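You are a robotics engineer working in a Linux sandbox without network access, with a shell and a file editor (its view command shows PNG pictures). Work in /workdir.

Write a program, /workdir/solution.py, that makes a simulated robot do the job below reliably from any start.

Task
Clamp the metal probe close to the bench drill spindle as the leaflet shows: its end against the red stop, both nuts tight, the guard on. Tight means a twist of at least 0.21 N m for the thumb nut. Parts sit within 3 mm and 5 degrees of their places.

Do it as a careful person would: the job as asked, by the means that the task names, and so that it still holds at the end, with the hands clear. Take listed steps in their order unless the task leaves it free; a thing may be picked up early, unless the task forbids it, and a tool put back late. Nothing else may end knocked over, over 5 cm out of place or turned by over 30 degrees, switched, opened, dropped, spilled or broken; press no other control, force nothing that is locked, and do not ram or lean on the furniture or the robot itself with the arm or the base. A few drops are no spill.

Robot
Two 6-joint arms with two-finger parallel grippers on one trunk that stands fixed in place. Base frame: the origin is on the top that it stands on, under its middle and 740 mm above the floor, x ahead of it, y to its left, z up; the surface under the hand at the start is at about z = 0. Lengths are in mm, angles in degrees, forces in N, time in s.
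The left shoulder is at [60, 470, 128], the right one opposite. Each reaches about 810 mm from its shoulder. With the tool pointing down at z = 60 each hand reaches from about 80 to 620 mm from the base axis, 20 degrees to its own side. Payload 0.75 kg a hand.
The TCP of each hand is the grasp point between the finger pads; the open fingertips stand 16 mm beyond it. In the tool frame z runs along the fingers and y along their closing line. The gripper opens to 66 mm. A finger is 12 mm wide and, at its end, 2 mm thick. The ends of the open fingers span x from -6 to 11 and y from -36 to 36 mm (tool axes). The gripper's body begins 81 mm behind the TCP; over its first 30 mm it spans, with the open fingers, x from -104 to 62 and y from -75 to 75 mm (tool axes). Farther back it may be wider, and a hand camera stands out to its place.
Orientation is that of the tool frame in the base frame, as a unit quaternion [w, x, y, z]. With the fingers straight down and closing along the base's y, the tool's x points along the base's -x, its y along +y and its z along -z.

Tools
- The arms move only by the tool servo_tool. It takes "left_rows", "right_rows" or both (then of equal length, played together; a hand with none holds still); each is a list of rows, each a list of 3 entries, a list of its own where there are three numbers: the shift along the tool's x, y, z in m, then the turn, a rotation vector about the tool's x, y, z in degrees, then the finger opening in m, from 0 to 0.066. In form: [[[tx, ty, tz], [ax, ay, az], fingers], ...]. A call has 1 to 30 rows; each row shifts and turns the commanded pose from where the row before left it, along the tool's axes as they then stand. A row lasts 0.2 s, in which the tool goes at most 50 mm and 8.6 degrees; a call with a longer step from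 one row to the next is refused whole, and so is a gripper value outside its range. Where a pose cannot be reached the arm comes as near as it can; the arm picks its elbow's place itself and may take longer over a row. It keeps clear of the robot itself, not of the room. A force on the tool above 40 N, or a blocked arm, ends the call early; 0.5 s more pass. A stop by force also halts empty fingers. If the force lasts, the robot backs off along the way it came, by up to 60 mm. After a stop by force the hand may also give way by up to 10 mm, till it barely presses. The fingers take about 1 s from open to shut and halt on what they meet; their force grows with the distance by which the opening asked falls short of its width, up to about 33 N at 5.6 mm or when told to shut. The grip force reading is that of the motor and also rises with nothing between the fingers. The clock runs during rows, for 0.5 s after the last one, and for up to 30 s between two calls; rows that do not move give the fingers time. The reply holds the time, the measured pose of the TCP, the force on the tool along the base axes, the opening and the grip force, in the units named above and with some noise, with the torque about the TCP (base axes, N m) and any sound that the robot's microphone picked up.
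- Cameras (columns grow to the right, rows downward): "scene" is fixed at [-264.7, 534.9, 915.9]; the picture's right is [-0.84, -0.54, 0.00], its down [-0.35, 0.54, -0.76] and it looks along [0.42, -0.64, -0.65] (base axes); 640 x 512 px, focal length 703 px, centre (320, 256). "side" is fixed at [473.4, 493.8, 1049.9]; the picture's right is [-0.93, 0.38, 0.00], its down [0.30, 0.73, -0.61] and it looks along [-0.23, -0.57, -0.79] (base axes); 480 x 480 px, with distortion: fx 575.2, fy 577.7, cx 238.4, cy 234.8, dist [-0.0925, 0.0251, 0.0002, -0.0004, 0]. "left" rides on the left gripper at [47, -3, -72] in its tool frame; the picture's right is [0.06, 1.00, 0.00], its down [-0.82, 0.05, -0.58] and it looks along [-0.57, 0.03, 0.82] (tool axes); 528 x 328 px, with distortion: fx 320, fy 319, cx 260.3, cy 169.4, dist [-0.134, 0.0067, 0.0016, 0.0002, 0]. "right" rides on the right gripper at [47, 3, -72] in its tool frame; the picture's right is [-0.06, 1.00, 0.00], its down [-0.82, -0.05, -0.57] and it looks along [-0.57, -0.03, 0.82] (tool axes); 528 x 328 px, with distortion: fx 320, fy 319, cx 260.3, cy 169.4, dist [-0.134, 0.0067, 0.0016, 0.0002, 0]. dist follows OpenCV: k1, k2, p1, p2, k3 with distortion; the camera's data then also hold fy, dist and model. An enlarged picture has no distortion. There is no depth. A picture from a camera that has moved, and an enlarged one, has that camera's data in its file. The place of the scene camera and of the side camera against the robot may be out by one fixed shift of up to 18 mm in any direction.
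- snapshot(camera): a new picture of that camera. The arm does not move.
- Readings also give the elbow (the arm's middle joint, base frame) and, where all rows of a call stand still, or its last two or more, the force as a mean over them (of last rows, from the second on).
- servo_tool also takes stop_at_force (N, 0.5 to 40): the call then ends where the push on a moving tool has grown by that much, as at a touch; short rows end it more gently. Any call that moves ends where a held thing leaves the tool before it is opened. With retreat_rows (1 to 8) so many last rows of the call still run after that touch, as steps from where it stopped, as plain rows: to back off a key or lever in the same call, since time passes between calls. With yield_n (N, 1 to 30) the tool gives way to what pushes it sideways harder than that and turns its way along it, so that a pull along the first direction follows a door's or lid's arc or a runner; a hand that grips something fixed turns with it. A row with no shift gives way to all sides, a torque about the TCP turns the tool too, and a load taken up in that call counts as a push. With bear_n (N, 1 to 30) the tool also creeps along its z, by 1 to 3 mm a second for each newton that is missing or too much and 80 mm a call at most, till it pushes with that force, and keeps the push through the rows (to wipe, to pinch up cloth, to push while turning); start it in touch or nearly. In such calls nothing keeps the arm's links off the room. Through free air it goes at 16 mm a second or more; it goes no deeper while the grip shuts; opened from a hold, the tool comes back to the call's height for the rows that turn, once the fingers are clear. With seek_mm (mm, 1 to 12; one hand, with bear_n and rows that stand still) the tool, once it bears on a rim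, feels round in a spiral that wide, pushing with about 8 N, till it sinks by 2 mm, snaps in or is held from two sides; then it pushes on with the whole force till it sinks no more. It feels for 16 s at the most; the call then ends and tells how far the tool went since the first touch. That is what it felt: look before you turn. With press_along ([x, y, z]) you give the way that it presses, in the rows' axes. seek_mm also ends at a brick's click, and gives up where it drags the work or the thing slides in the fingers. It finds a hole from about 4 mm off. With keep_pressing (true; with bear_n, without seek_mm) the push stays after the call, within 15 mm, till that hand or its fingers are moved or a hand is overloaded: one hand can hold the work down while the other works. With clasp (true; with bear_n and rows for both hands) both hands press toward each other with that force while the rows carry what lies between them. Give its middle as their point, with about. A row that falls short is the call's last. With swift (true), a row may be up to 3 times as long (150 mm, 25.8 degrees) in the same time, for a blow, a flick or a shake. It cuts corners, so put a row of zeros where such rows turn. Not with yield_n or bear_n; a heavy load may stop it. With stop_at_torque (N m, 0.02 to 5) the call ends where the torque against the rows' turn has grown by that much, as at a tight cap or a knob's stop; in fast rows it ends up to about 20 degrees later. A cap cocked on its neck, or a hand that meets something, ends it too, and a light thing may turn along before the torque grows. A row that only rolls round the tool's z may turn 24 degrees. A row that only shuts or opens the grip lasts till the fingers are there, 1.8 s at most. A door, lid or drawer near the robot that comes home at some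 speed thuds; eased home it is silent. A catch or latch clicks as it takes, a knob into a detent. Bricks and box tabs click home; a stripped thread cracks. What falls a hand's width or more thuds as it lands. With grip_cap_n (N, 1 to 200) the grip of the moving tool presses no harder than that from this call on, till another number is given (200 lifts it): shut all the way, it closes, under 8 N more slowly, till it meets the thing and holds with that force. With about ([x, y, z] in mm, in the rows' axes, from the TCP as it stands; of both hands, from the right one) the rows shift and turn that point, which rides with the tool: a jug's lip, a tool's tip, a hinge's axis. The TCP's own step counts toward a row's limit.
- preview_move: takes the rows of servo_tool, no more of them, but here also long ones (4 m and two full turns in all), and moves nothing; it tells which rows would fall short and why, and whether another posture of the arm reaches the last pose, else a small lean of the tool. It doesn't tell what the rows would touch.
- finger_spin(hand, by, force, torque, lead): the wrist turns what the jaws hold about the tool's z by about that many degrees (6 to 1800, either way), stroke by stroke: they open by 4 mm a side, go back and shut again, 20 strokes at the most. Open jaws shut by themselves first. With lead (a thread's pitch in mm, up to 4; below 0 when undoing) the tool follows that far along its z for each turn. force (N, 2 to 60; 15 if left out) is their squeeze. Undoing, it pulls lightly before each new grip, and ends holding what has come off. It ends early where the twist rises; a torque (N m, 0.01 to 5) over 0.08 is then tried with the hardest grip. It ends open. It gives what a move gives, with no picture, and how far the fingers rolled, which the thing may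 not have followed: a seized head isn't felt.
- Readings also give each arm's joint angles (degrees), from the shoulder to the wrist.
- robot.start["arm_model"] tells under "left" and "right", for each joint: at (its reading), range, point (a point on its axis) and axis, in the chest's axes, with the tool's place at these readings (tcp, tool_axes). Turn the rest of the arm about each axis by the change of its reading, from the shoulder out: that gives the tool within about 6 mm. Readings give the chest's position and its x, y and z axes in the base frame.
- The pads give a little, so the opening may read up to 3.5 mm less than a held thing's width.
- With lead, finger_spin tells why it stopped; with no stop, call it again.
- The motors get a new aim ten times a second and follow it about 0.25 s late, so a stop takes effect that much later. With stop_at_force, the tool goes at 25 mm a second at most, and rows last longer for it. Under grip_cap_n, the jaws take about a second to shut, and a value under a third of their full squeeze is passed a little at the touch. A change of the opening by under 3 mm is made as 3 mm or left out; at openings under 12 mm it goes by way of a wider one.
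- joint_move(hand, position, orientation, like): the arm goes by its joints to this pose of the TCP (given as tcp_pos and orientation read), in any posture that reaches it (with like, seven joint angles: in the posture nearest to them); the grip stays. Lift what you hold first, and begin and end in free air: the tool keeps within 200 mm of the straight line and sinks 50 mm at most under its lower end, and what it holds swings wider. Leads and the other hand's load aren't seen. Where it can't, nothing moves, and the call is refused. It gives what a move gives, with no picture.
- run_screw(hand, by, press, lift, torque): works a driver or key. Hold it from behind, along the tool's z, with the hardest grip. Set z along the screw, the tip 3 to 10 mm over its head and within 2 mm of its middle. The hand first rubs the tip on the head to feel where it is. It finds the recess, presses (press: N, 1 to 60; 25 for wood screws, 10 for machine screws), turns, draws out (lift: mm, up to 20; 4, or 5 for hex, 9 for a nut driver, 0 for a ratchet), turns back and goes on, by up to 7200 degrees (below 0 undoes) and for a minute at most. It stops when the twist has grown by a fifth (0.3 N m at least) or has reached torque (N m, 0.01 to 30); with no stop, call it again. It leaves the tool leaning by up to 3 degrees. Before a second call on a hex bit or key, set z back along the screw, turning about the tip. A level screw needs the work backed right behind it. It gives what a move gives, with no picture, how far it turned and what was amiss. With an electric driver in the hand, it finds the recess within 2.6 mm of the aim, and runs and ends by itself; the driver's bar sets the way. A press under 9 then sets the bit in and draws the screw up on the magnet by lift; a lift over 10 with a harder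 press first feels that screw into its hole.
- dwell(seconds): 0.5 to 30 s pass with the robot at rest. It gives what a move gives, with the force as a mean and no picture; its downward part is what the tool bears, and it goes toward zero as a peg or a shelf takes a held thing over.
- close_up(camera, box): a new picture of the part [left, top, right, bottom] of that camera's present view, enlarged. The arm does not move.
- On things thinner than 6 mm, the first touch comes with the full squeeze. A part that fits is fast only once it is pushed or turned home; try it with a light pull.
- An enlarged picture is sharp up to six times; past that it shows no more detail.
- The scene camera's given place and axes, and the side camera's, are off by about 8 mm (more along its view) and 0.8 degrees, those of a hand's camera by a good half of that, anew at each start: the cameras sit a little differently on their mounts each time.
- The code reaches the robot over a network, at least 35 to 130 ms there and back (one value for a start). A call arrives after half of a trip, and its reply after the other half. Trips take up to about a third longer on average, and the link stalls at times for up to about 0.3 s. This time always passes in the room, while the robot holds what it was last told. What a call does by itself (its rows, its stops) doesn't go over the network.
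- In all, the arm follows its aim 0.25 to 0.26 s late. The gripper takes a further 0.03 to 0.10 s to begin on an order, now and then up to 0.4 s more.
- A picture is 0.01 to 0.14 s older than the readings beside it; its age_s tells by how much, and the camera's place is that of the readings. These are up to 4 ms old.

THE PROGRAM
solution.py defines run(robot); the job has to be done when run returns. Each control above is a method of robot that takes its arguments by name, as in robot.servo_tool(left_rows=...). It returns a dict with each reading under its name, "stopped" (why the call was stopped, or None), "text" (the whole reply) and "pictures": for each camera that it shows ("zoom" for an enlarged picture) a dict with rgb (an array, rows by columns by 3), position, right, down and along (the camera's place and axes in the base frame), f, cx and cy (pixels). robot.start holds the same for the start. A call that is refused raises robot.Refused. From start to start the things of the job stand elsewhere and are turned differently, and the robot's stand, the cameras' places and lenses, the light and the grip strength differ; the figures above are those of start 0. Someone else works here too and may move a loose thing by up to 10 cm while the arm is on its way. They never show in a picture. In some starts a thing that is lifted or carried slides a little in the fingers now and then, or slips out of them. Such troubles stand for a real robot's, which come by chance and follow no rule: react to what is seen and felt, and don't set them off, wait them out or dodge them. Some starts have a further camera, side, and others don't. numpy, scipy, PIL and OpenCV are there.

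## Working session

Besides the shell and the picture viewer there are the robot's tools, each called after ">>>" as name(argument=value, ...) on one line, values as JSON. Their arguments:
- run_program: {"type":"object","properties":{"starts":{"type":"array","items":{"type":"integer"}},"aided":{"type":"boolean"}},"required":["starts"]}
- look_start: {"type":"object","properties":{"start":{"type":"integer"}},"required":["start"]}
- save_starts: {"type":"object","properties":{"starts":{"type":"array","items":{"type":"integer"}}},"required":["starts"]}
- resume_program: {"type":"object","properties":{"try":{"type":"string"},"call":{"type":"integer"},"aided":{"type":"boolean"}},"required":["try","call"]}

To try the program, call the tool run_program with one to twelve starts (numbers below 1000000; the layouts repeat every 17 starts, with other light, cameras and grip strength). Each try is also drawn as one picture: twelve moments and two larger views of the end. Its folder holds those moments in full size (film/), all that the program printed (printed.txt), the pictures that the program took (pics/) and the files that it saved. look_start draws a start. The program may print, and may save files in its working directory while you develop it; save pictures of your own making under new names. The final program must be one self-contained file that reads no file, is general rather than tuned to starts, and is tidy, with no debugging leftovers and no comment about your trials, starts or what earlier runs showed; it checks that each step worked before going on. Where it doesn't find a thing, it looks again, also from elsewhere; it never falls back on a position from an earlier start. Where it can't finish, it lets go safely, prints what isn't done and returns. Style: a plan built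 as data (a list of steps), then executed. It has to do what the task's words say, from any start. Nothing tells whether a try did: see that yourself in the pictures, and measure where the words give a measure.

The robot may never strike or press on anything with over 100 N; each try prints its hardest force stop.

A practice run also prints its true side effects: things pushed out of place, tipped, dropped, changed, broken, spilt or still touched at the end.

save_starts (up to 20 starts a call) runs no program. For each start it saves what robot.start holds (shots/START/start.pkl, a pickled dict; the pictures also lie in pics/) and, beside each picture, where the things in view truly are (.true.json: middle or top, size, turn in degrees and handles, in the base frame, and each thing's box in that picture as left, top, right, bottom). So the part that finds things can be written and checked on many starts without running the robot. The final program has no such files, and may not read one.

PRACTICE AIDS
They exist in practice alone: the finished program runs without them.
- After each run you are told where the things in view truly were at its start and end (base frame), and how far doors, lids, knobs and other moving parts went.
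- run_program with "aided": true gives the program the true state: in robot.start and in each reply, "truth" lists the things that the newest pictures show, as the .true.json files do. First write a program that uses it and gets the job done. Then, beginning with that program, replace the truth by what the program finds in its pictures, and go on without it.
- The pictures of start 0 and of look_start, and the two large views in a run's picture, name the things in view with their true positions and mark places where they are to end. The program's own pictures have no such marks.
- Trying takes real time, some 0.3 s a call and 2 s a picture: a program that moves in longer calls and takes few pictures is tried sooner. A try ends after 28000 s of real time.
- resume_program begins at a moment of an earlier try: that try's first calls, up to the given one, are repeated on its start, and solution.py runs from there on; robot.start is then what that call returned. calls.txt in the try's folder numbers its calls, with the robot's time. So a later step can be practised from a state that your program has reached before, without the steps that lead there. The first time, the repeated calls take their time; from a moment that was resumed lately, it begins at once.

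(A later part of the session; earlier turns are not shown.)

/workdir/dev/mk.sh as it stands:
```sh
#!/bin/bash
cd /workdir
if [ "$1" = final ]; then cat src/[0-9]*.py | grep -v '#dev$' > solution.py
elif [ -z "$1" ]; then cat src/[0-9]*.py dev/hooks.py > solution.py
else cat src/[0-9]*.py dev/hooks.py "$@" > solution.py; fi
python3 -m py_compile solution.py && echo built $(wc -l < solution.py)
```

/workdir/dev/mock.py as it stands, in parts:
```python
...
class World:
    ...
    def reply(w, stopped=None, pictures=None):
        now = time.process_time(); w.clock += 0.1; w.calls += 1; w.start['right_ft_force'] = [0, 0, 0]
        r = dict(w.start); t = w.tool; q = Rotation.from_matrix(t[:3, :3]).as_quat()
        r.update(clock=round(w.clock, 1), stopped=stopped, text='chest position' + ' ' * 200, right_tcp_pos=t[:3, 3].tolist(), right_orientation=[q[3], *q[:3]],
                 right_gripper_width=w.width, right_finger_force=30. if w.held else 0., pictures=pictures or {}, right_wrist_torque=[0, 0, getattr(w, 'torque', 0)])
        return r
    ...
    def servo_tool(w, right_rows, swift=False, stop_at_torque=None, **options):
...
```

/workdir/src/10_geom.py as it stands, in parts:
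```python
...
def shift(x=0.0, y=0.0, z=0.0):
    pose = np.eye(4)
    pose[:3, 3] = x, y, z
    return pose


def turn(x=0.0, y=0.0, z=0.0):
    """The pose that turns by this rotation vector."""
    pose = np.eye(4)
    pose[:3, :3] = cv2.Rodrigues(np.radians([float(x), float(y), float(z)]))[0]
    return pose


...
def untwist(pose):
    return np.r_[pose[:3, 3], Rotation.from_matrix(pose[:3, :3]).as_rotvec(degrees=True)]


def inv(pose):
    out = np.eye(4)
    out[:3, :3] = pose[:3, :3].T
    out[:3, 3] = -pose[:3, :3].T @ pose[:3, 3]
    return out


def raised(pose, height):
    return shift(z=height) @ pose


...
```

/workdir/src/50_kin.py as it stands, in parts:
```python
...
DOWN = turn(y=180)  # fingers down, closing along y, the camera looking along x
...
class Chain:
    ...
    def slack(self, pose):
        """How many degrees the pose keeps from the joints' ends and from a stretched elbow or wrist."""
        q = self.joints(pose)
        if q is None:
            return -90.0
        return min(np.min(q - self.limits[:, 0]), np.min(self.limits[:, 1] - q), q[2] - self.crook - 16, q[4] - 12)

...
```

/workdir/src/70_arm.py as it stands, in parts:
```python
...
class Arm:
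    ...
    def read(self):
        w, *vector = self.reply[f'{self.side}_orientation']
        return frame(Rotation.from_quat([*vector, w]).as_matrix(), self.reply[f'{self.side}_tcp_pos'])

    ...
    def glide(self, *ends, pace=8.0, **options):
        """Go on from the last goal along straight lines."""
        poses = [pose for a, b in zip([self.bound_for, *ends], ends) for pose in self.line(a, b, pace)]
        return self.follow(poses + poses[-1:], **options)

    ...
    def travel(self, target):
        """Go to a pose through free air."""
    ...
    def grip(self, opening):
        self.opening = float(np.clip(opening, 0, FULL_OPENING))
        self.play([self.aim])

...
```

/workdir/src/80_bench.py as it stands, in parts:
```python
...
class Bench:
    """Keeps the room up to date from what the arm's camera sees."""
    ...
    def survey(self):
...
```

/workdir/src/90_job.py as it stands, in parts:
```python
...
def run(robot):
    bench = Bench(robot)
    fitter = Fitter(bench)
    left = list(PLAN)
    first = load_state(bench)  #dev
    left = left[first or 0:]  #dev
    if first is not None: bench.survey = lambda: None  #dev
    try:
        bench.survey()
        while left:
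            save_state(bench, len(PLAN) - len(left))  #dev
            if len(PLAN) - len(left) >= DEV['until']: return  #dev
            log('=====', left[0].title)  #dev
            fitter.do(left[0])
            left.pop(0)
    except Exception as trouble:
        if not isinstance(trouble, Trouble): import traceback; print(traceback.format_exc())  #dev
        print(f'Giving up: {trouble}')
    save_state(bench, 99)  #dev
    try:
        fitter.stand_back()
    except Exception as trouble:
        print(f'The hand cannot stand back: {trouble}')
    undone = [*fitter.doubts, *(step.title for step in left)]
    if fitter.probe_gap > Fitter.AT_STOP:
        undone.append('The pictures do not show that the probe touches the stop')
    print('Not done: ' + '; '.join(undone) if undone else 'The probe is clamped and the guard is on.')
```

```bash
cd /workdir; for r in 025_start430 025_start432 025_start434 025_start425; do echo == $r; grep -E "=====|far off|settle 0" runs/$r/printed.txt | cut -c1-170 | awk 'NR%3==0 || /=====|far off/' | tail -32; done
```

```text
== 025_start430
===== Lay the probe in
  settle 0 [-0.28  1.23  1.16] 0.18 [-0.1  -0.48 -0.38  0.29  0.49 -0.13]
===== state 4 call 180 clock 326.4 real 580 cpu 64
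===== Fit the strap by the drill
  settle 0 [ 1.15 -0.77 -0.01] 0.43 [-0.13 -0.36 -0.5   0.32  0.43 -0.44]
===== state 5 call 277 clock 414.6 real 750 cpu 76
===== Fit the strap by the end stop
  settle 0 [-0.47  0.61 -1.28] 0.34 [-0.03 -0.43 -0.22  0.4   0.44 -0.25]
===== state 6 call 381 clock 488.0 real 889 cpu 84
===== Fit the collar by the drill
  settle 0 [ 0.08 -0.81  0.29] 0.25 [ 0.05 -0.33 -0.54  0.15  0.72  0.04]
===== state 7 call 415 clock 536.3 real 972 cpu 92
===== Fit the collar by the end stop
===== state 8 call 452 clock 585.1 real 1068 cpu 99
===== Put on the thumb nut by the drill
  settle 0 [ 1.   -0.07  0.05] 0.29 [-0.05 -0.46 -0.4  -0.23  0.44  0.36]
===== state 9 call 477 clock 616.0 real 1128 cpu 103
===== Put on the thumb nut by the end stop
  settle 0 [0.48 0.99 0.85] 0.4 [-0.04 -0.65 -0.28 -0.32  0.4   0.46]
===== state 10 call 502 clock 644.6 real 1177 cpu 106
===== See that the probe is at the stop
===== state 11 call 506 clock 651.8 real 1188 cpu 108
===== Tighten the thumb nut by the drill
  settle 0 [ 0.88 -0.66  0.41] 0.47 [-0.16 -0.32 -0.21 -0.08  0.44  0.15]
===== state 12 call 844 clock 1129.5 real 2197 cpu 115
===== Tighten the thumb nut by the end stop
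  settle 0 [-1.38  0.27 -3.33] 0.94 [-0.22 -0.16 -1.29  0.12  1.21  0.19]
===== state 13 call 1041 clock 1442.7 real 3186 cpu 120
===== Fit the guard
  far off [ 2.55 -5.22 -2.56] [-0.22 -0.58 -1.13  0.32  1.58 -0.13]
===== state 99 call 1074 clock 1492.9 real 3291 cpu 127
  far off [-9.85 -0.18  1.17] [-0.14 -1.03 -1.51  2.32  1.48 -2.37]
== 025_start432
===== Fit the strap by the drill
  settle 0 [-0.03  0.8   1.86] 0.44 [ 0.19  0.24 -0.47  0.44  0.1  -0.24]
===== state 5 call 237 clock 405.7 real 719 cpu 84
===== Fit the strap by the end stop
  settle 0 [ 0.09  0.05 -1.41] 0.52 [ 0.21  0.05  0.17  0.32 -0.31 -0.25]
===== state 6 call 290 clock 480.4 real 835 cpu 90
===== Fit the collar by the drill
  settle 0 [ 2.18 -1.24  0.24] 0.75 [ 0.31  0.22 -0.33 -0.14  0.11  0.24]
===== state 7 call 340 clock 546.0 real 943 cpu 104
===== Fit the collar by the end stop
===== state 8 call 385 clock 589.9 real 1029 cpu 109
===== Put on the thumb nut by the drill
  settle 0 [-0.43  0.08  0.05] 0.24 [ 0.4   0.11 -0.13 -0.13 -0.1   0.11]
===== state 9 call 410 clock 626.1 real 1096 cpu 114
===== Put on the thumb nut by the end stop
  settle 0 [-1.52  2.06  0.92] 0.28 [ 0.44  0.27 -0.28 -0.31  0.03  0.16]
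===== state 10 call 437 clock 662.0 real 1152 cpu 117
===== See that the probe is at the stop
===== state 11 call 442 clock 677.2 real 1169 cpu 119
===== Tighten the thumb nut by the drill
  settle 0 [ 0.51 -0.18 -1.19] 0.27 [ 0.26  0.34  0.08 -0.13 -0.32 -0.14]
===== state 12 call 783 clock 1164.5 real 2185 cpu 126
===== Tighten the thumb nut by the end stop
  settle 0 [-0.09  0.7  -3.03] 0.71 [ 0.06 -0.49  0.53 -0.42 -0.29 -0.35]
===== state 13 call 927 clock 1420.5 real 2880 cpu 131
===== Fit the guard
  far off [5.86 3.69 2.18] [-0.01 -0.7   1.44 -0.59 -0.96 -0.15]
  far off [1.04 5.97 0.77] [ 0.58 -3.    3.    0.37 -2.28  2.03]
      #239   far off [ 1.07  5.78 10.24] [ 0.44 -2.43  2.46  0.14 -1.56  0.51]
  far off [-0.12  3.74 11.79] [ 0.34 -3.    3.    0.19 -2.56  0.29]
  settle 0 [-0.96 -1.71  0.7 ] 0.46 [ 0.52 -0.81  1.91 -0.49 -1.02  0.91]
===== state 99 call 991 clock 1556.4 real 3170 cpu 191
== 025_start434
===== Fit the end stop
  settle 0 [ 0.71 -0.47  0.48] 0.25 [-0.18  0.31 -0.43  0.6   0.11 -0.31]
===== state 3 call 137 clock 246.0 real 454 cpu 56
===== Lay the probe in
  settle 0 [ 1.36 -0.69  0.36] 0.22 [-0.48  0.84 -0.4   0.45  0.06 -0.19]
===== state 4 call 170 clock 290.7 real 528 cpu 63
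===== Fit the strap by the drill
  settle 0 [ 0.37 -0.84  1.38] 0.39 [-0.5   0.67 -0.46  0.73 -0.08 -0.65]
===== state 5 call 200 clock 330.5 real 606 cpu 67
===== Fit the strap by the end stop
  settle 0 [ 0.91 -0.86  0.81] 0.21 [-0.07  0.91 -0.51 -0.    0.2   0.15]
===== state 6 call 242 clock 383.9 real 702 cpu 72
===== Fit the collar by the drill
  settle 0 [-1.76  0.73 -0.42] 0.42 [-0.2   0.74 -0.28  0.2  -0.06  0.04]
===== state 7 call 276 clock 433.4 real 789 cpu 81
===== Fit the collar by the end stop
  settle 0 [0.64 1.21 0.91] 0.54 [-0.11  0.68 -0.15  0.09 -0.24  0.33]
===== state 8 call 305 clock 474.2 real 862 cpu 87
===== Put on the thumb nut by the drill
===== state 9 call 332 clock 510.9 real 926 cpu 93
===== Put on the thumb nut by the end stop
  settle 0 [0.37 0.65 1.8 ] 0.65 [-0.31  0.28 -0.3  -0.12 -0.19  0.05]
===== state 10 call 361 clock 550.3 real 1001 cpu 97
===== See that the probe is at the stop
===== state 11 call 366 clock 563.7 real 1019 cpu 99
===== Tighten the thumb nut by the drill
===== state 12 call 538 clock 840.2 real 1440 cpu 103
===== Tighten the thumb nut by the end stop
===== state 13 call 678 clock 1070.3 real 1773 cpu 109
===== Fit the guard
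  settle 0 [0.3  1.31 2.69] 0.71 [-0.62 -0.61 -0.1   0.94 -0.05 -0.52]
===== state 99 call 710 clock 1118.9 real 1841 cpu 114
== 025_start425
  settle 0 [-0.01  1.01  0.55] 0.41 [-0.06 -0.08  0.25  0.13 -0.35 -0.23]
  settle 0 [ 1.01 -0.8  -0.41] 0.48 [ 0.07  0.26 -0.12 -0.03 -0.3  -0.18]
===== state 5 call 252 clock 368.9 real 666 cpu 73
===== Fit the strap by the end stop
  settle 0 [ 1.51 -0.67  1.74] 0.19 [-0.18 -0.28  0.01  0.8  -0.17 -0.88]
  settle 0 [-0.31  0.77 -0.49] 0.21 [-0.03  0.31 -0.05  0.22 -0.41 -0.23]
===== state 6 call 312 clock 441.6 real 798 cpu 79
===== Fit the collar by the drill
  settle 0 [0.64 0.56 1.64] 0.31 [-0.14  0.31  0.02  0.13 -0.4  -0.24]
===== state 7 call 349 clock 488.2 real 881 cpu 87
===== Fit the collar by the end stop
===== state 8 call 397 clock 530.1 real 955 cpu 93
===== Put on the thumb nut by the drill
  settle 0 [ 1.14 -0.8   1.5 ] 0.57 [-0.04  0.03  0.09  0.33 -0.48 -0.16]
===== state 9 call 423 clock 565.8 real 1031 cpu 98
===== Put on the thumb nut by the end stop
  settle 0 [-0.29  0.73  1.1 ] 0.62 [-0.03  0.45 -0.03  0.32 -0.41 -0.5 ]
===== state 10 call 449 clock 598.3 real 1095 cpu 102
===== See that the probe is at the stop
===== state 11 call 454 clock 612.0 real 1113 cpu 103
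===== Tighten the thumb nut by the drill
  settle 0 [-0.27 -0.65 -0.28] 0.23 [ 0.01  0.28  0.01  0.13 -0.37 -0.18]
===== state 12 call 624 clock 886.6 real 1536 cpu 108
===== Tighten the thumb nut by the end stop
  settle 0 [-1.26 -0.29 -4.46] 0.98 [-0.05  0.38 -0.28  0.05 -0.22 -0.32]
===== state 13 call 767 clock 1121.7 real 1944 cpu 114
===== Fit the guard
  settle 0 [-0.03 -1.01 -1.73] 0.55 [ 0.08  0.75 -0.52 -0.23 -0.76 -0.02]
  far off [-0.77 -0.23  7.46] [ 0.13  0.12 -0.77  0.04 -0.17 -0.73]
  settle 0 [-0.24 -0.12  2.09] 0.18 [ 0.03  0.91 -0.56 -0.43 -0.78  0.17]
===== state 99 call 817 clock 1222.5 real 2138 cpu 145
  far off [6.5  1.47 3.12] [-0.03  1.08 -0.51 -0.51 -1.01  0.41]
```

```bash
cd /workdir; cat > dev/x17.py <<'EOF'
def run(robot):
    bench = Bench(robot)
    arm = bench.arm
    print(list(robot.start.keys()))
    def show(tag):
        print(tag, 'clock', arm.reply['clock'], 'read-aim', untwist(inv(arm.aim) @ arm.read()), 'q', arm.reply['right_joint angles'], arm.reply['stopped'], arm.width)
    def resync():
        x, y, z, w = Rotation.from_matrix(arm.aim[:3, :3]).as_quat()
        try:
            arm.reply = robot.joint_move(hand='right', position=arm.aim[:3, 3].tolist(), orientation=[w, x, y, z], like=list(arm.reply['right_joint angles']))
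            print(arm.reply['text'][:600])
        except robot.Refused as e:
            print('refused', e)
    for k, pose in enumerate([shift(300, -350, 250) @ turn(z=20) @ turn(y=25) @ DOWN, shift(250, -250, 230) @ turn(z=150) @ turn(y=35) @ DOWN,
                              shift(330, -420, 220) @ turn(z=-100) @ turn(y=10) @ DOWN]):
        print('slack', arm.chain.slack(pose))
        try:
            arm.travel(pose)
        except Trouble as t:
            print(t); continue
        show('travelled')
        resync(); show('resync same')
        arm.grip(40); show('grip')
        arm.reply = robot.servo_tool(right_rows=[[[0.006, -0.008, 0.004], [2, -3, 4], 0.04]] + [[[0, 0, 0], [0, 0, 0], 0.04]] * 2); show('desync')
        resync(); show('resync')
        arm.grip(66); show('grip')
        arm.glide(raised(arm.bound_for, 30), arm.bound_for); show('glide')
    # run into the wrist's end
    arm.reply = robot.servo_tool(right_rows=[[[0, 0, 0], [0, 0, 20], 0.066]] * 8); print(arm.reply['text'][:900]); show('roll')
    arm.reply = robot.servo_tool(right_rows=[[[0, 0, 0], [0, 0, -20], 0.066]] * 8); print(arm.reply['text'][:900]); show('roll back')
    arm.reply = robot.servo_tool(right_rows=[[[0, 0, 0], [0, 0, -20], 0.066]] * 8); print(arm.reply['text'][:900]); show('roll')
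    arm.reply = robot.servo_tool(right_rows=[[[0, 0, 0], [0, 0, 20], 0.066]] * 8); print(arm.reply['text'][:900]); show('roll back')
    resync(); show('resync')
EOF
dev/mk.sh dev/x17.py
```

```text
built 2582
```

>>> run_program(starts=[0])

```text
start 0: the program ran to its end; ended at 10 s after 5 calls; force stops 0; side effects: none; picture: runs/027_start0/film.png
truly, at the start (base frame, mm): probe cradle middle [244.0, 88.0, 12.0], turned -85.0 degrees; strap clamp middle [144.0, -351.0, 5.0], turned -117.0 degrees; clamp collar middle [228.0, -373.0, 5.0], turned 74.0 degrees; probe cradle middle [206.0, -47.0, 12.0], turned -58.0 degrees; strap clamp middle [225.0, -424.0, 5.0], turned -101.0 degrees; clamp collar middle [235.0, -481.0, 5.0], turned 109.0 degrees; end stop middle [287.0, -2.0, 18.0], turned 83.0 degrees; spark guard middle [438.0, 17.0, 29.0], turned -50.0 degrees; short metal probe middle [194.0, -215.0, 26.0], turned -83.0 degrees; thumb nut middle [374.0, -401.0, 10.0], turned 70.0 degrees; thumb nut middle [412.0, -483.0, 10.0], turned 56.0 degrees; cylinder barrel middle [430.0, 485.0, 35.0], turned -90.0 degrees; rear head middle [237.0, 479.0, 12.0], turned -85.0 degrees; return spring middle [245.0, 560.0, 20.0], turned -90.0 degrees; knurled bolt middle [401.0, 257.0, 67.0], turned 90.0 degrees; piston middle [420.0, 565.0, 56.0], turned -90.0 degrees
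truly, at the end (base frame, mm): probe cradle middle [244.0, 88.0, 12.0], turned -85.0 degrees; strap clamp middle [144.0, -351.0, 5.0], turned -117.0 degrees; clamp collar middle [228.0, -373.0, 5.0], turned 74.0 degrees; probe cradle middle [206.0, -47.0, 12.0], turned -58.0 degrees; strap clamp middle [225.0, -424.0, 5.0], turned -101.0 degrees; clamp collar middle [235.0, -481.0, 5.0], turned 109.0 degrees; end stop middle [287.0, -2.0, 18.0], turned 83.0 degrees; spark guard middle [438.0, 17.0, 29.0], turned -50.0 degrees; short metal probe middle [194.0, -215.0, 26.0], turned -83.0 degrees; thumb nut middle [374.0, -401.0, 10.0], turned 70.0 degrees; thumb nut middle [412.0, -483.0, 10.0], turned 56.0 degrees; cylinder barrel middle [430.0, 485.0, 35.0], turned -90.0 degrees; rear head middle [237.0, 479.0, 12.0], turned -85.0 degrees; return spring middle [245.0, 560.0, 20.0], turned -90.0 degrees; knurled bolt middle [401.0, 257.0, 67.0], turned 90.0 degrees; piston middle [420.0, 565.0, 56.0], turned -90.0 degrees
70.5, 324.7]
left_orientation: [-0.006, 0.001, 1.0, 0.0]
left_ft_force: [0.1, -0.7, 0.3]
left_wrist_torque: [0.01, 0.0, 0.06]
left_gripper_width: 66.0
left_finger_force: 0.1
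left_joint angles: [-0.2, -19.1, 0.0, 90.9, 0.0, 108.9, -0.3]
left_elbow: [18.0, 469.9, 431.0]
right_tcp_pos: [271.2, -414.8, 321.3]
right_orientation: [0.002, 0.984, -0.179, -0.005]
right_ft_force: [-1.1, -0.2, -1.6]
right_wrist_torque: [0.02, -0.17, -0.01]
right_gripper_width: 66.0
right_finger_force: 0.0
right_joint angles: [14.7, -23.4, 0.0, 95.1, 0.0, 108.8, -144.8]
right_elbow: [-1.8, -486.0, 426.9]
right joints allow a turn about the tool's z of: [320.0, -30.0]
chest position: [-0.1, 0.1, 128.0]
chest axes: [[1.0, 0.0, 0.0], [0.0, 1.0, 0.0], [0.0, 0.0, 1.0]]
roll clock 6.9 read-aim [  -0.     -0.6    -0.1    -0.2     0.05 -159.49] q [14.7, -23.4, 0.0, 95.1, 0.0, 108.8, -144.8] None 66.0
clock: 9.0
left_tcp_pos: [300.6, 470.5, 324.7]
left_orientation: [-0.006, 0.001, 1.0, -0.001]
left_ft_force: [0.0, -1.5, -0.3]
left_wrist_torque: [0.1, 0.02, 0.06]
left_gripper_width: 66.0
left_finger_force: 0.1
left_joint angles: [-0.2, -19.1, 0.0, 90.9, 0.1, 108.9, -0.3]
left_elbow: [18.0, 469.9, 431.0]
right_tcp_pos: [271.4, -414.9, 321.3]
right_orientation: [-0.004, -0.003, 1.0, -0.002]
right_ft_force: [-1.3, 0.4, -0.7]
right_wrist_torque: [0.03, -0.1, 0.01]
right_gripper_width: 66.0
right_finger_force: 0.1
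right_joint angles: [14.7, -23.4, 0.0, 95.1, -0.1, 108.8, 14.3]
right_elbow: [-1.8, -486.0, 426.9]
right joints allow a turn about the tool's z of: [160.0, -190.0]
chest position: [-0.1, 0.1, 128.0]
chest axes: [[1.0, 0.0, 0.0], [0.0, 1.0, 0.0], [0.0, 0.0, 1.0]]
roll back clock 9.0 read-aim [-0.2  -0.7  -0.1   0.12 -0.   -0.46] q [14.7, -23.4, 0.0, 95.1, -0.1, 108.8, 14.3] None 66.0
clock: 9.8
left_tcp_pos: [300.6, 470.5, 324.7]
left_orientation: [-0.006, 0.001, 1.0, -0.001]
left_ft_force: [0.3, 0.0, 0.3]
left_wrist_torque: [0.06, 0.02, 0.04]
left_gripper_width: 66.0
left_finger_force: 0.0
left_joint angles: [-0.2, -19.1, 0.0, 90.9, 0.1, 108.9, -0.3]
left_elbow: [18.0, 469.9, 431.0]
right_tcp_pos: [271.2, -414.6, 321.1]
right_orientation: [-0.005, 0.001, 1.0, -0.001]
right_ft_force: [0.4, 0.3, 3.3]
right_wrist_torque: [0.03, 0.0, -0.03]
right_gripper_width: 66.0
right_finger_force: 0.1
right_joint angles: [14.7, -23.4, 0.0, 95.2, 0.0, 108.8, 14.7]
right_elbow: [-1.8, -486
resync clock 9.8 read-aim [-0.   -0.4   0.1   0.    0.11 -0.  ] q [14.7, -23.4, 0.0, 95.2, 0.0, 108.8, 14.7] None 66.0
```

```bash
cd /workdir; grep -v -E "^(left_|chest|right_)" runs/027_start0/printed.txt | cut -c1-400 | head -40
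```

```text
['stopped', 'text', 'clock', 'left_tcp_pos', 'left_orientation', 'left_ft_force', 'left_wrist_torque', 'left_gripper_width', 'left_finger_force', 'left_joint angles', 'left_elbow', 'right_tcp_pos', 'right_orientation', 'right_ft_force', 'right_wrist_torque', 'right_gripper_width', 'right_finger_force', 'right_joint angles', 'right_elbow', 'chest position', 'chest axes', 'pictures', 'arm_model']
slack 10.793881673218664
there is no free way for the arm
slack 35.613800559881255
there is no free way for the arm
slack 41.17180308562284
there is no free way for the arm
clock: 2.5
right joints allow a turn about the tool's z of: [0.0, -350.0]
roll clock 2.5 read-aim [ -0.5   -0.8   -0.    -0.02  -0.12 159.74] q [14.6, -23.4, 0.0, 95.2, -0.1, 108.7, 174.4] None 66.0
clock: 4.7
right joints allow a turn about the tool's z of: [160.0, -190.0]
roll back clock 4.7 read-aim [-0.2  -0.7  -0.1   0.11  0.    0.46] q [14.6, -23.4, 0.0, 95.1, 0.0, 108.8, 15.2] None 66.0
clock: 6.9
right joints allow a turn about the tool's z of: [320.0, -30.0]
roll clock 6.9 read-aim [  -0.     -0.6    -0.1    -0.2     0.05 -159.49] q [14.7, -23.4, 0.0, 95.1, 0.0, 108.8, -144.8] None 66.0
clock: 9.0
right joints allow a turn about the tool's z of: [160.0, -190.0]
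roll back clock 9.0 read-aim [-0.2  -0.7  -0.1   0.12 -0.   -0.46] q [14.7, -23.4, 0.0, 95.1, -0.1, 108.8, 14.3] None 66.0
clock: 9.8
resync clock 9.8 read-aim [-0.   -0.4   0.1   0.    0.11 -0.  ] q [14.7, -23.4, 0.0, 95.2, 0.0, 108.8, 14.7] None 66.0
```

```bash
cd /workdir; python3 - <<'EOF'
s=open('dev/x17.py').read()
s=s.replace("    print(list(robot.start.keys()))\n","    bench.survey()\n")
s=s.replace("print(arm.reply['text'][:600])","print([l for l in arm.reply['text'].split('\\n') if not l.startswith(('left','right_','chest'))])")
s=s[:s.index("    # run into")]
s=s.replace("shift(300, -350, 250)","shift(300, -350, 150)").replace("shift(250, -250, 230)","shift(270, -280, 130)").replace("shift(330, -420, 220)","shift(330, -420, 120)")
open('dev/x17.py','w').write(s)
EOF
dev/mk.sh dev/x17.py
```

```text
built 2576
```

>>> run_program(starts=[0])

```text
start 0: the program ran to its end; ended at 106 s after 57 calls; force stops 0; side effects: none; picture: runs/028_start0/film.png
truly, at the start (base frame, mm): probe cradle middle [244.0, 88.0, 12.0], turned -85.0 degrees; strap clamp middle [144.0, -351.0, 5.0], turned -117.0 degrees; clamp collar middle [228.0, -373.0, 5.0], turned 74.0 degrees; probe cradle middle [206.0, -47.0, 12.0], turned -58.0 degrees; strap clamp middle [225.0, -424.0, 5.0], turned -101.0 degrees; clamp collar middle [235.0, -481.0, 5.0], turned 109.0 degrees; end stop middle [287.0, -2.0, 18.0], turned 83.0 degrees; spark guard middle [438.0, 17.0, 29.0], turned -50.0 degrees; short metal probe middle [194.0, -215.0, 26.0], turned -83.0 degrees; thumb nut middle [374.0, -401.0, 10.0], turned 70.0 degrees; thumb nut middle [412.0, -483.0, 10.0], turned 56.0 degrees; cylinder barrel middle [430.0, 485.0, 35.0], turned -90.0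 degrees; rear head middle [237.0, 479.0, 12.0], turned -85.0 degrees; return spring middle [245.0, 560.0, 20.0], turned -90.0 degrees; knurled bolt middle [401.0, 257.0, 67.0], turned 90.0 degrees; piston middle [420.0, 565.0, 56.0], turned -90.0 degrees
truly, at the end (base frame, mm): probe cradle middle [244.0, 88.0, 12.0], turned -85.0 degrees; strap clamp middle [144.0, -351.0, 5.0], turned -117.0 degrees; clamp collar middle [228.0, -373.0, 5.0], turned 74.0 degrees; probe cradle middle [206.0, -47.0, 12.0], turned -58.0 degrees; strap clamp middle [225.0, -424.0, 5.0], turned -101.0 degrees; clamp collar middle [235.0, -481.0, 5.0], turned 109.0 degrees; end stop middle [287.0, -2.0, 18.0], turned 83.0 degrees; spark guard middle [438.0, 17.0, 29.0], turned -50.0 degrees; short metal probe middle [194.0, -215.0, 26.0], turned -83.0 degrees; thumb nut middle [374.0, -401.0, 10.0], turned 70.0 degrees; thumb nut middle [412.0, -483.0, 10.0], turned 56.0 degrees; small probe rest middle [194.0, -215.0, 14.0], turned -83.0 degrees; leaflet middle [578.0, -300.0, 133.0], turned -90.0 degrees; cylinder barrel middle [430.0, 485.0, 35.0], turned -90.0 degrees; rear head middle [237.0, 479.0, 12.0], turned -85.0 degrees; return spring middle [245.0, 560.0, 20.0], turned -90.0 degrees
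6.0
grip clock 68.0 read-aim [ 0.17  0.07  1.66  0.27  0.39 -0.05] q [25.0, 1.8, 0.0, 107.2, 4.0, 95.3, 5.1] None 39.9
desync clock 69.2 read-aim [ 3.27 -7.44  9.81  1.83 -1.64  3.64] q [24.9, -0.2, 0.0, 110.4, 2.2, 92.4, 8.7] None 39.9
['clock: 70.0']
resync clock 70.0 read-aim [ 1.56 -0.5   4.9   0.24  0.39  0.06] q [24.9, 1.6, 0.0, 108.0, 4.0, 94.9, 5.1] None 39.9
grip clock 71.2 read-aim [ 1.57 -0.33  4.48  0.32  0.76 -0.05] q [24.9, 1.8, 0.0, 107.8, 4.1, 95.2, 5.1] None 66.0
glide clock 73.6 read-aim [ 0.22  0.7   0.55 -0.12  0.31 -0.18] q [24.8, 1.8, 0.0, 107.8, 4.2, 95.5, 4.9] None 66.0
slack 49.96935100480795
  far off [-1.26 -2.81 -5.25] [-0.11 -0.34  0.18  0.11 -0.18  0.07]
travelled clock 80.2 read-aim [-3.67  3.32  6.56 -1.31 -0.19 -0.67] q [65.9, -10.0, 0.0, 128.9, -35.6, 69.6, -68.4] None 66.0
['clock: 81.0']
resync same clock 81.0 read-aim [-3.54  3.27  6.53 -1.35 -0.16 -0.53] q [65.9, -10.1, 0.0, 128.9, -35.6, 69.6, -68.4] None 66.0
grip clock 82.1 read-aim [-3.34  2.56  5.48 -1.05 -0.   -0.56] q [66.0, -10.2, 0.0, 128.9, -35.7, 69.6, -68.4] None 39.9
desync clock 83.3 read-aim [ 0.78 -3.53 10.41  0.52 -2.77  2.83] q [62.9, -10.7, 0.0, 128.6, -33.9, 66.1, -68.7] None 39.9
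['clock: 84.2']
resync clock 84.2 read-aim [-2.5   0.3   2.74 -0.22 -0.27 -0.23] q [66.0, -10.7, 0.0, 128.6, -35.7, 69.3, -68.5] None 39.9
grip clock 85.8 read-aim [-2.15  0.59  2.73 -0.31 -0.11 -0.22] q [66.0, -10.7, 0.0, 128.6, -35.8, 69.5, -68.4] None 66.0
glide clock 88.2 read-aim [-0.53  1.85 -0.6  -0.33 -0.16 -0.04] q [66.2, -10.6, 0.0, 128.5, -35.7, 70.1, -68.3] None 66.0
slack 51.62542263664659
travelled clock 98.3 read-aim [-2.3  -3.72  6.8   1.64 -0.56 -0.19] q [3.5, -13.4, 0.0, 126.5, 12.3, 64.4, 99.4] None 66.0
['clock: 99.1']
resync same clock 99.1 read-aim [-2.26 -3.62  6.7   1.56 -0.64 -0.2 ] q [3.5, -13.4, 0.0, 126.4, 12.3, 64.4, 99.4] None 66.0
grip clock 100.3 read-aim [-2.1  -3.53  6.54  1.55 -0.47  0.05] q [3.4, -13.4, 0.0, 126.4, 12.5, 64.4, 99.4] None 39.9
desync clock 101.5 read-aim [  3.65 -12.06   7.41   2.8   -3.31   4.14] q [6.8, -13.4, 0.0, 126.1, 9.6, 66.0, 108.2] None 39.9
['clock: 102.4']
resync clock 102.4 read-aim [-1.21 -1.95  4.83  1.28 -0.53  0.18] q [3.5, -13.4, 0.0, 126.1, 12.4, 64.5, 99.8] None 39.9
grip clock 103.5 read-aim [-1.29 -1.83  4.82  1.22 -0.45  0.09] q [3.5, -13.5, 0.0, 126.1, 12.4, 64.4, 99.8] None 66.0
glide clock 105.9 read-aim [-0.64 -0.94  0.55  0.48 -0.01 -0.35] q [3.2, -13.5, 0.0, 126.9, 12.7, 64.4, 98.9] None 66.0
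```

```bash
cd /workdir; grep -A40 -m1 "^slack" runs/028_start0/printed.txt | cut -c1-300
```

```text
slack 29.603415544980436
travelled clock 66.0 read-aim [ 2.03  0.18  1.08  0.38  0.51 -0.14] q [25.0, 1.7, 0.0, 107.2, 4.0, 95.8, 5.1] None 66.0
['clock: 66.8']
resync same clock 66.8 read-aim [ 0.5   0.05  1.48  0.27  0.39 -0.05] q [25.0, 1.8, 0.0, 107.2, 4.0, 95.4, 5.1] None 66.0
grip clock 68.0 read-aim [ 0.17  0.07  1.66  0.27  0.39 -0.05] q [25.0, 1.8, 0.0, 107.2, 4.0, 95.3, 5.1] None 39.9
desync clock 69.2 read-aim [ 3.27 -7.44  9.81  1.83 -1.64  3.64] q [24.9, -0.2, 0.0, 110.4, 2.2, 92.4, 8.7] None 39.9
['clock: 70.0']
resync clock 70.0 read-aim [ 1.56 -0.5   4.9   0.24  0.39  0.06] q [24.9, 1.6, 0.0, 108.0, 4.0, 94.9, 5.1] None 39.9
grip clock 71.2 read-aim [ 1.57 -0.33  4.48  0.32  0.76 -0.05] q [24.9, 1.8, 0.0, 107.8, 4.1, 95.2, 5.1] None 66.0
glide clock 73.6 read-aim [ 0.22  0.7   0.55 -0.12  0.31 -0.18] q [24.8, 1.8, 0.0, 107.8, 4.2, 95.5, 4.9] None 66.0
slack 49.96935100480795
  far off [-1.26 -2.81 -5.25] [-0.11 -0.34  0.18  0.11 -0.18  0.07]
travelled clock 80.2 read-aim [-3.67  3.32  6.56 -1.31 -0.19 -0.67] q [65.9, -10.0, 0.0, 128.9, -35.6, 69.6, -68.4] None 66.0
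['clock: 81.0']
resync same clock 81.0 read-aim [-3.54  3.27  6.53 -1.35 -0.16 -0.53] q [65.9, -10.1, 0.0, 128.9, -35.6, 69.6, -68.4] None 66.0
grip clock 82.1 read-aim [-3.34  2.56  5.48 -1.05 -0.   -0.56] q [66.0, -10.2, 0.0, 128.9, -35.7, 69.6, -68.4] None 39.9
desync clock 83.3 read-aim [ 0.78 -3.53 10.41  0.52 -2.77  2.83] q [62.9, -10.7, 0.0, 128.6, -33.9, 66.1, -68.7] None 39.9
['clock: 84.2']
resync clock 84.2 read-aim [-2.5   0.3   2.74 -0.22 -0.27 -0.23] q [66.0, -10.7, 0.0, 128.6, -35.7, 69.3, -68.5] None 39.9
grip clock 85.8 read-aim [-2.15  0.59  2.73 -0.31 -0.11 -0.22] q [66.0, -10.7, 0.0, 128.6, -35.8, 69.5, -68.4] None 66.0
glide clock 88.2 read-aim [-0.53  1.85 -0.6  -0.33 -0.16 -0.04] q [66.2, -10.6, 0.0, 128.5, -35.7, 70.1, -68.3] None 66.0
slack 51.62542263664659
travelled clock 98.3 read-aim [-2.3  -3.72  6.8   1.64 -0.56 -0.19] q [3.5, -13.4, 0.0, 126.5, 12.3, 64.4, 99.4] None 66.0
['clock: 99.1']
resync same clock 99.1 read-aim [-2.26 -3.62  6.7   1.56 -0.64 -0.2 ] q [3.5, -13.4, 0.0, 126.4, 12.3, 64.4, 99.4] None 66.0
grip clock 100.3 read-aim [-2.1  -3.53  6.54  1.55 -0.47  0.05] q [3.4, -13.4, 0.0, 126.4, 12.5, 64.4, 99.4] None 39.9
desync clock 101.5 read-aim [  3.65 -12.06   7.41   2.8   -3.31   4.14] q [6.8, -13.4, 0.0, 126.1, 9.6, 66.0, 108.2] None 39.9
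['clock: 102.4']
resync clock 102.4 read-aim [-1.21 -1.95  4.83  1.28 -0.53  0.18] q [3.5, -13.4, 0.0, 126.1, 12.4, 64.5, 99.8] None 39.9
grip clock 103.5 read-aim [-1.29 -1.83  4.82  1.22 -0.45  0.09] q [3.5, -13.5, 0.0, 126.1, 12.4, 64.4, 99.8] None 66.0
glide clock 105.9 read-aim [-0.64 -0.94  0.55  0.48 -0.01 -0.35] q [3.2, -13.5, 0.0, 126.9, 12.7, 64.4, 98.9] None 66.0
```

```bash
cd /workdir; cat dev/ed.py; sed -n 1,40p src/10_geom.py; cat dev/mock.py | head -120; cat dev/mocks.sh; sed -n '/def stop_shape/,/^def guard/p;/def collar_shape/,/^def stop/p' src/30_models.py
```

```text
def sub(p,*pairs):
    p='/workdir/'+p; s=open(p).read()
    for a,b in pairs:
        assert s.count(a)==1,(p,a,s.count(a))
        s=s.replace(a,b)
    open(p,'w').write(s)
def cut(p,start,end,new):
    """replace from the start marker up to (not including) the end marker"""
    p='/workdir/'+p; s=open(p).read()
    assert s.count(start)==1,(p,start,s.count(start))
    i=s.index(start); j=s.index(end,i+len(start)) if end else len(s)
    open(p,'w').write(s[:i]+new+s[j:])
"""Clamp the probe by the drill's spindle: cradles, end stop, probe, straps, collars, thumb nuts and guard.

The right arm does the job by its own camera. It first calibrates itself on its fingertips and on the drill's plate,
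looks the bench over for the parts, and then carries out PLAN (at the end of this file), step by step. Each part is
measured before it is taken, in the fingers, and in its place; a step that goes wrong is tried again.
"""
import functools
import itertools
from typing import Callable, NamedTuple

import cv2
import numpy as np
from scipy import ndimage
from scipy.sparse.csgraph import dijkstra
from scipy.spatial import ConvexHull, cKDTree
from scipy.spatial.transform import Rotation


class Trouble(Exception):
    """A step did not work out."""


# --------------------------------------------------------------------------- geometry
# Lengths are in mm, angles in degrees, poses are 4 x 4 matrices.

EX, EY, EZ = np.eye(3)


def unit(v):
    v = np.asarray(v, float)
    return v / np.maximum(np.linalg.norm(v, axis=-1, keepdims=True), 1e-12)


def shift(x=0.0, y=0.0, z=0.0):
    pose = np.eye(4)
    pose[:3, 3] = x, y, z
    return pose


def turn(x=0.0, y=0.0, z=0.0):
"""logic test of solution.py with ideal sight and crude physics: mock.py LAYOUT [seed] [troubles]"""
import sys, json, glob, pickle, time, os, importlib.util
import numpy as np
spec = importlib.util.spec_from_file_location('S', os.environ.get('SOL', '/workdir/solution.py')); S = importlib.util.module_from_spec(spec); spec.loader.exec_module(S)
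globals().update({k: v for k, v in vars(S).items() if not k.startswith('__')})
NAMES = {'probe cradle': CRADLE, 'strap clamp': STRAP, 'clamp collar': COLLAR, 'thumb nut': NUT, 'end stop': STOP, 'spark guard': GUARD, 'short metal probe': PROBE}
INFO = np.diag([100, 100, 30, 300, 300, 300.])
class World:
    class Refused(Exception): pass
    def __init__(w, s, seed=0, troubles=''):
        w.rng = np.random.default_rng(seed); w.troubles = troubles
        T = {}
        for f in glob.glob('/workdir/shots/%d/pics/*.true.json' % s):
            for t in json.load(open(f))['things']: T[(t['name'], tuple(t['centre']))] = t
        w.start = pickle.load(open('/workdir/shots/%d/start.pkl' % s, 'rb'))
        w.plate = shift(330, -212, 16); w.parts = []; w.fixed = {}
        x, y, a = json.load(open('/workdir/dev/leaflets.json'))[str(s)]; w.leaflet = shift(x - 3, y) @ turn(z=a)
        for t in T.values():
            k = NAMES.get(t['name'])
            if not k: continue
            p = shift(*t['centre'][:2], k.level) @ turn(z=t['yaw'] + 90) @ k.rests[0]
            if k is not PROBE: p = p @ shift(*-k.middle * [1, 1, 0])
            w.parts.append(Part(k, p, 1.0))
            if k is PROBE: w.fixed['rest'] = Solid.of(PROBE_REST, p, 5)
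        w.fixed['plate'] = Solid.of([cylinder(*b) for b in DRILL + PINS] + [corners((*-PLATE_HALF, -PLATE_HEIGHT), (*PLATE_HALF, 0))], w.plate, 6)
        w.fixed['leaflet'] = Solid.of(LEAFLET, w.leaflet, 14)
        w.chain = Chain(w.start['arm_model']['right'], np.array(w.start['chest position']))
        q = w.start['right_orientation']; w.aim = frame(Rotation.from_quat([*q[1:], q[0]]).as_matrix(), w.start['right_tcp_pos'])
        w.q = w.chain.joints(w.aim); w.width = 66.; w.clock = 0.; w.held = None; w.calls = 0; w.pics = 0
        w.mount = inv(w.aim) @ camera_pose(w.start['pictures']['right']); w.cpu = time.process_time(); w.worst = 99; w.tight = {}
    @property
    def tool(w): return w.chain.links(w.q)[-1]
    def reply(w, stopped=None, pictures=None):
        now = time.process_time(); w.clock += 0.1; w.calls += 1; w.start['right_ft_force'] = [0, 0, 0]
        r = dict(w.start); t = w.tool; q = Rotation.from_matrix(t[:3, :3]).as_quat()
        r.update(clock=round(w.clock, 1), stopped=stopped, text='chest position' + ' ' * 200, right_tcp_pos=t[:3, 3].tolist(), right_orientation=[q[3], *q[:3]],
                 right_gripper_width=w.width, right_finger_force=30. if w.held else 0., pictures=pictures or {}, right_wrist_torque=[0, 0, getattr(w, 'torque', 0)])
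        return r
    def stud(w, part):
        p = (inv(w.plate) @ part.pose)[:3, 3]
        return next((y for y in STUD_YS if part.kind is NUT and np.hypot(p[0] - STUD_X, p[1] - y) < 2.5 and p[2] < STUD_HEIGHT), None)
    def fingers(w, want):
        if w.held and want > w.width + 1:
            part, w.held = w.held[0], None
            if w.stud(part) is None:
                local = inv(w.plate) @ part.pose
                goals = [w.plate @ st.goal @ sym for st in PLAN if st.kind is part.kind for sym in part.kind.symmetries]
                near = min(goals, key=lambda g: np.abs(g - part.pose).sum())
                if np.linalg.norm((near - part.pose)[:2, 3]) < 7 and (near - part.pose)[2, 3] > -30: part.pose = near
                else: w.land(part)
        if not w.held and want < w.width:
            for part in w.parts:
                local = carry(inv(w.tool) @ part.pose, part.kind.cloud)
                inside = local[(np.abs(local[:, 0] - 3) < 12) & (local[:, 2] < 18.5) & (local[:, 2] > -20) & (np.abs(local[:, 1]) < w.width / 2 + 1)]
                if len(inside) > 3 and want < 60.5:
                    pinches = part.kind.pinches
                    if not part.kind.round:
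                        pin = max(pinches, key=lambda p: abs(part.pose[:3, :3] @ p.closing @ w.tool[:3, 1]))
                        c = part.pose[:3, :3] @ pin.closing; c = c * np.sign(c @ w.tool[:3, 1])
                        at = carry(part.pose, pin.point); part.pose = shift(*at) @ align(c, w.tool[:3, 1]) @ shift(*-at) @ part.pose
                    else: pin = pinches[0]
                    if want > pin.width: continue
                    if w.stud(part) is None: part.pose = shift(*-carry(inv(w.tool) @ part.pose, pin.point)[1] * w.tool[:3, 1]) @ part.pose
                    w.held, w.width = (part, inv(w.tool) @ part.pose), pin.width - 0.8
                    break
        if not w.held: w.width = want
    def land(w, part, tumble=False):
        if tumble: part.pose = turned(part.pose, part.kind.middle, w.rng.normal(0, 100, 3)); part.pose = min(part.kind.alike(part.pose), key=lambda p: -max(r[2, :3] @ p[2, :3] for r in part.kind.rests))
        if tumble and part.kind is COLLAR and part.pose[2, 2] < -0.5: part.pose = part.kind.flipped(part.pose)[1]
        best = max(part.kind.rests, key=lambda r: r[2, :3] @ part.pose[2, :3])
        at = part.middle; part.pose = shift(*at) @ align(part.pose[:3, :3] @ best[2, :3], EZ) @ shift(*-at) @ part.pose
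        on = (np.abs(carry(inv(w.plate), at)[:2]) < PLATE_HALF).all()
        for _ in range(200):
            part.pose = shift(z=16 * on - carry(part.pose, part.kind.shape.points)[:, 2].min()) @ part.pose
            others = np.vstack([carry(o.pose, o.points) for o in [*w.parts, *w.fixed.values()] if o is not part])
            others = others[others[:, 2] > 16 * on + 0.5]
            if not tumble or cKDTree(others[:, :2]).query(carry(part.pose, part.points)[:, :2])[0].min() > 8: break
            part.pose = shift(*w.rng.normal(0, 8, 2)) @ part.pose; on = (np.abs(carry(inv(w.plate), part.middle)[:2]) < PLATE_HALF).all()
        part.pose = shift(z=16 * on - carry(part.pose, part.kind.shape.points)[:, 2].min()) @ part.pose
    def servo_tool(w, right_rows, swift=False, stop_at_torque=None, **options):
        assert 1 <= len(right_rows) <= 30
        k = 3 if swift else 1; stopped = None; w.torque = 0
        for t, r, f in right_rows:
            assert np.linalg.norm(t) <= 0.05 * k and np.linalg.norm(r) <= 8.6 * k and 0 <= f <= 0.066, (t, r, f)
            w.aim = w.aim @ twist(np.r_[np.array(t) * 1000, r]); w.clock += 0.2
            q = w.chain.joints(w.aim)
            if q is None or w.chain.slack(w.aim) < -1: print('MOCK: limit', q)
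            if q is None: continue
            if not np.any(t) and not np.any(r): w.clock += min(abs(f * 1000 - w.width) / 66, 0 if w.held and f * 1000 < w.width else 1)
            before = w.tool
            w.q = np.clip(w.q, q - Arm.FRICTION, q + Arm.FRICTION); w.fingers(f * 1000)
            if w.held:
                part = w.held[0]; y = w.stud(part)
                if y is None: part.pose = w.tool @ w.held[1]
                else:
                    h = (inv(w.plate) @ part.pose)[2, 3] if y in w.tight else max((inv(w.plate) @ w.tool @ w.held[1])[2, 3], 52.)
                    h += 1.25 * heading(w.tool @ inv(before)) / 360; 
                    if h <= 52: w.tight[y] = h < 44.5
                    part.pose = w.plate @ shift(STUD_X, y, max(h, 44.5))
                    w.q = w.chain.joints(shift(z=(part.pose - w.tool @ w.held[1])[2, 3]) @ w.tool)
                    if h < 44.5:
                        w.torque = 0.5
                        if stop_at_torque: stopped = 'torque'; w.aim = w.tool; break
                if 's' in w.troubles and y is None and w.rng.random() < (0.005 if 't' in w.troubles else 0.002) and w.tool[2, 3] > 50:
                    print('MOCK: drop', part.kind.name, part.middle); w.held = None; w.width = f * 1000; w.land(part, 't' in w.troubles); print('MOCK: lands', part.middle.round(), part.pose[2, :3].round(1)); stopped = 'left the tool'; w.aim = w.tool; break
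            elif 'm' in w.troubles and w.rng.random() < 0.002:
                part = w.parts[w.rng.integers(len(w.parts))]
                if part.middle[2] < 30 and not (np.abs(carry(inv(w.plate), part.middle)[:2]) < PLATE_HALF).all() and part.kind is not PROBE:
                    pose = shift(*w.rng.uniform(-70, 70, 2)) @ spun(part.pose, part.kind.middle, w.rng.uniform(-30, 30))
                    others = np.vstack([carry(o.pose, o.points) for o in [*w.parts, *w.fixed.values()] if o is not part])
                    if cKDTree(others).query(carry(pose, part.points))[0].min() > 10 and np.hypot(pose[0, 3] - 60, pose[1, 3] + 470) > 150:
                        print('MOCK: move', part.kind.name, part.middle, carry(pose, part.kind.middle)); part.pose = pose
            pts = np.vstack([carry(o.pose, o.points) for o in [*w.parts, *w.fixed.values()] if not (isinstance(o, Part) and np.linalg.norm(o.middle - carry(w.tool, TIP)) < 45)])
            pts = pts[np.linalg.norm(pts - carry(w.tool, (0, 0, -80)), axis=1) < 200]
            g = min(gap(BODY_PLANES, w.tool, pts), gap(finger_planes(round(w.width)), w.tool, pts) + 2)
            if g < 1.5: print('MOCK: near', round(g, 1), carry(w.tool, TIP).round())
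            w.worst = min(w.worst, g)
        w.clock += 0.5
        return w.reply(stopped)
    def picture(w):
#!/bin/bash
# mocks.sh "seed troubles" layouts...
cd /workdir; a=$1; shift
printf '%s\n' "$@" | xargs -P2 -I{} sh -c "OMP_NUM_THREADS=1 timeout ${T:-280} python3 dev/mock.py {} $a > /tmp/m{}.txt 2>&1"
for s in "$@"; do grep -E 'MOCK|[a-z]: the|: there|: no |: a pose|Error|Giving|cannot|RESULT' /tmp/m$s.txt | cut -c1-150 | uniq -c | tail -${N:-6}; done
def collar_shape():
    shape = Shape(0.8).lathe((0, 0), [(8.9, 0), (9.5, 0.6), (9.5, 8.4), (8.9, 9)], (0, 1, 2, 3))
    shape.bodies = [np.vstack([shape.bodies[0], [*-way, 4.5]]) for way in ring(8)]  # one can see through its bore
    return shape.hole((0, 0, 9), 4.5, 1.0).hole((0, 0, 0), 4.5, 1.0, -1)


def nut_shape():
    shape = Shape(1.0).lathe((0, 0), [(8.0, 0), (8.6, 0.6), (8.6, 7)], (0, 1))
    shape.lathe((0, 0), [(14, 7), (14.8, 7.8), (14.8, 18.2), (14, 19)], (0, 3))
    return shape.hole((0, 0, 19), 4.1).hole((0, 0, 0), 4.1, 1.1, -1)


def stop_shape():
def stop_shape():
    return Shape(1.0).lathe((0, 0), [(11, 0), (11, 34.5), (9.5, 36)], (0, 1, 2)).hole((0, 0, 0), 4.2, up=-1)


def guard_shape():
```

```bash
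cd /workdir; sed -n 40,121p src/10_geom.py | grep -A4 -E "^def (heading|nearest|spun)"; sed -n 120,200p dev/mock.py; cat dev/z2.py
```

```text
def spun(pose, point, angle):
    return turned(pose, point, angle * EZ)


def nearest(poses, pose):
    """That one of the poses which is most like this, above all in how it is turned."""
    return min(poses, key=lambda other: np.linalg.norm((other - pose) * [100, 100, 100, 1]))


--
def heading(pose):
    return float(np.degrees(np.arctan2(pose[1, 0] - pose[0, 1], pose[0, 0] + pose[1, 1])))


def angle_between(a, b):
    def picture(w):
        p = dict(w.start['pictures']['right']); c = w.tool @ w.mount; w.pics += 1
        p.update(position=c[:3, 3], right=c[:3, 0], down=c[:3, 1], along=c[:3, 2]); return p
    def snapshot(w, camera): return w.reply(pictures={camera: w.picture()})
    def close_up(w, camera, box): return w.reply(pictures={'zoom': w.picture()})
    def dwell(w, seconds): w.clock += seconds; return w.reply()
    def finger_spin(w, **k): return w.reply()
    def preview_move(w, **k): return dict(w.reply(), text='every row is in reach')
def patch(w):
    def fit_shape(shape, views, guess, doubt, reach=4., blockers=(), start=None):
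        if shape is PLATE: return Fit(w.plate, .8, 500, INFO)
        kind = next((k for k in KINDS if k.shape is shape), None)
        if kind is None: return Fit(np.eye(4), .8, 500, INFO)
        poses = [p.pose @ sym for p in w.parts if p.kind is kind for sym in kind.symmetries]
        pose = min(poses, key=lambda p: np.abs(carry(p, kind.cloud[::10]) - carry(guess, kind.cloud[::10])).mean())
        if kind.round: pose = pose @ turn(z=heading(inv(pose) @ guess))
        if np.linalg.norm(carry(pose, kind.middle) - carry(guess, kind.middle)) > 3 * reach + 4 or not views[0].shows(carry(pose, kind.cloud)).any(): return Fit(guess, .1, 10, INFO)
        return Fit(pose, .8, 300, INFO)
    def find_parts(view, kinds, blockers, level=0.):
        return [(1.2, p.kind, p.pose) for p in w.parts if p.kind in kinds and not (w.held and w.held[0] is p) and view.shows(carry(p.pose, p.kind.painted) + EZ, blockers).mean() > 0.7
                and abs(carry(p.pose, p.kind.shape.points)[:, 2].min() - max(level, p.kind.level)) < (30 if p.kind is PROBE else 3)]
    S.probe_slide = lambda *a: 0.0
    def strays(self, view, kind):
        known = [p.middle for p in self.room.parts if p.kind is kind]
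        return [view.project(carry(p.pose, kind.painted)) for p in w.parts if p.kind is kind and view.shows(p.middle[None])[0] and all(np.linalg.norm(p.middle - m) > 12 for m in known)]
    def fit_outlines(kind, views, outlines):
        return [min((p.pose for p in w.parts if p.kind is kind), key=lambda p: np.linalg.norm(views[0].project(carry(p, kind.middle)) - outlines[0].mean(0)))]
    S.Bench.strays, S.fit_outlines = strays, fit_outlines
    S.fit_shape, S.find_parts = fit_shape, find_parts
    S.find_plate = lambda view: Fit(w.plate, .8 * view.shows(w.plate[None, :3, 3])[0], 500, INFO)
    S.find_leaflet = lambda *a: w.leaflet
    S.dump = lambda *a: None; S.save_dumps = lambda: None
if __name__ == '__main__':
    os.chdir('/tmp'); w = World(int(sys.argv[1]), *([int(sys.argv[2])] + sys.argv[3:] if sys.argv[2:] else [])); patch(w)
    S.run(w)
    done = [min(np.linalg.norm(p.pose[:3, 3] - (w.plate @ st.goal)[:3, 3]) for p in w.parts if p.kind is st.kind) < 1 for st in PLAN]
    print('RESULT', sys.argv[1:], ''.join('+' if d else '-' for d in done), 'clock', round(w.clock), 'calls', w.calls, 'pics', w.pics, 'cpu', round(time.process_time()), 'worst gap', round(w.worst, 1))
# mock with a nut that leans: z2.py LAYOUT seed
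import sys, os
src=open('/workdir/dev/mock.py').read().split("if __name__ == '__main__':")[0]
exec(src)
os.chdir('/tmp'); w=World(int(sys.argv[1]),int(sys.argv[2])); patch(w)
for p in w.parts:
    if p.kind is NUT:
        m=p.middle; p.pose=shift(*m[:2])@turn(z=w.rng.uniform(0,360))@NUT.rests[3]@shift(*-NUT.middle*[1,1,0]); print('nut',p.middle,p.pose[:3,2])
S.run(w)
done = [min(np.linalg.norm(p.pose[:3, 3] - (w.plate @ st.goal)[:3, 3]) for p in w.parts if p.kind is st.kind) < 1 for st in PLAN]
print('RESULT', sys.argv[1:], ''.join('+' if d else '-' for d in done), 'clock', round(w.clock), 'calls', w.calls, 'pics', w.pics, 'cpu', round(time.process_time()), 'worst gap', round(w.worst, 1))
```

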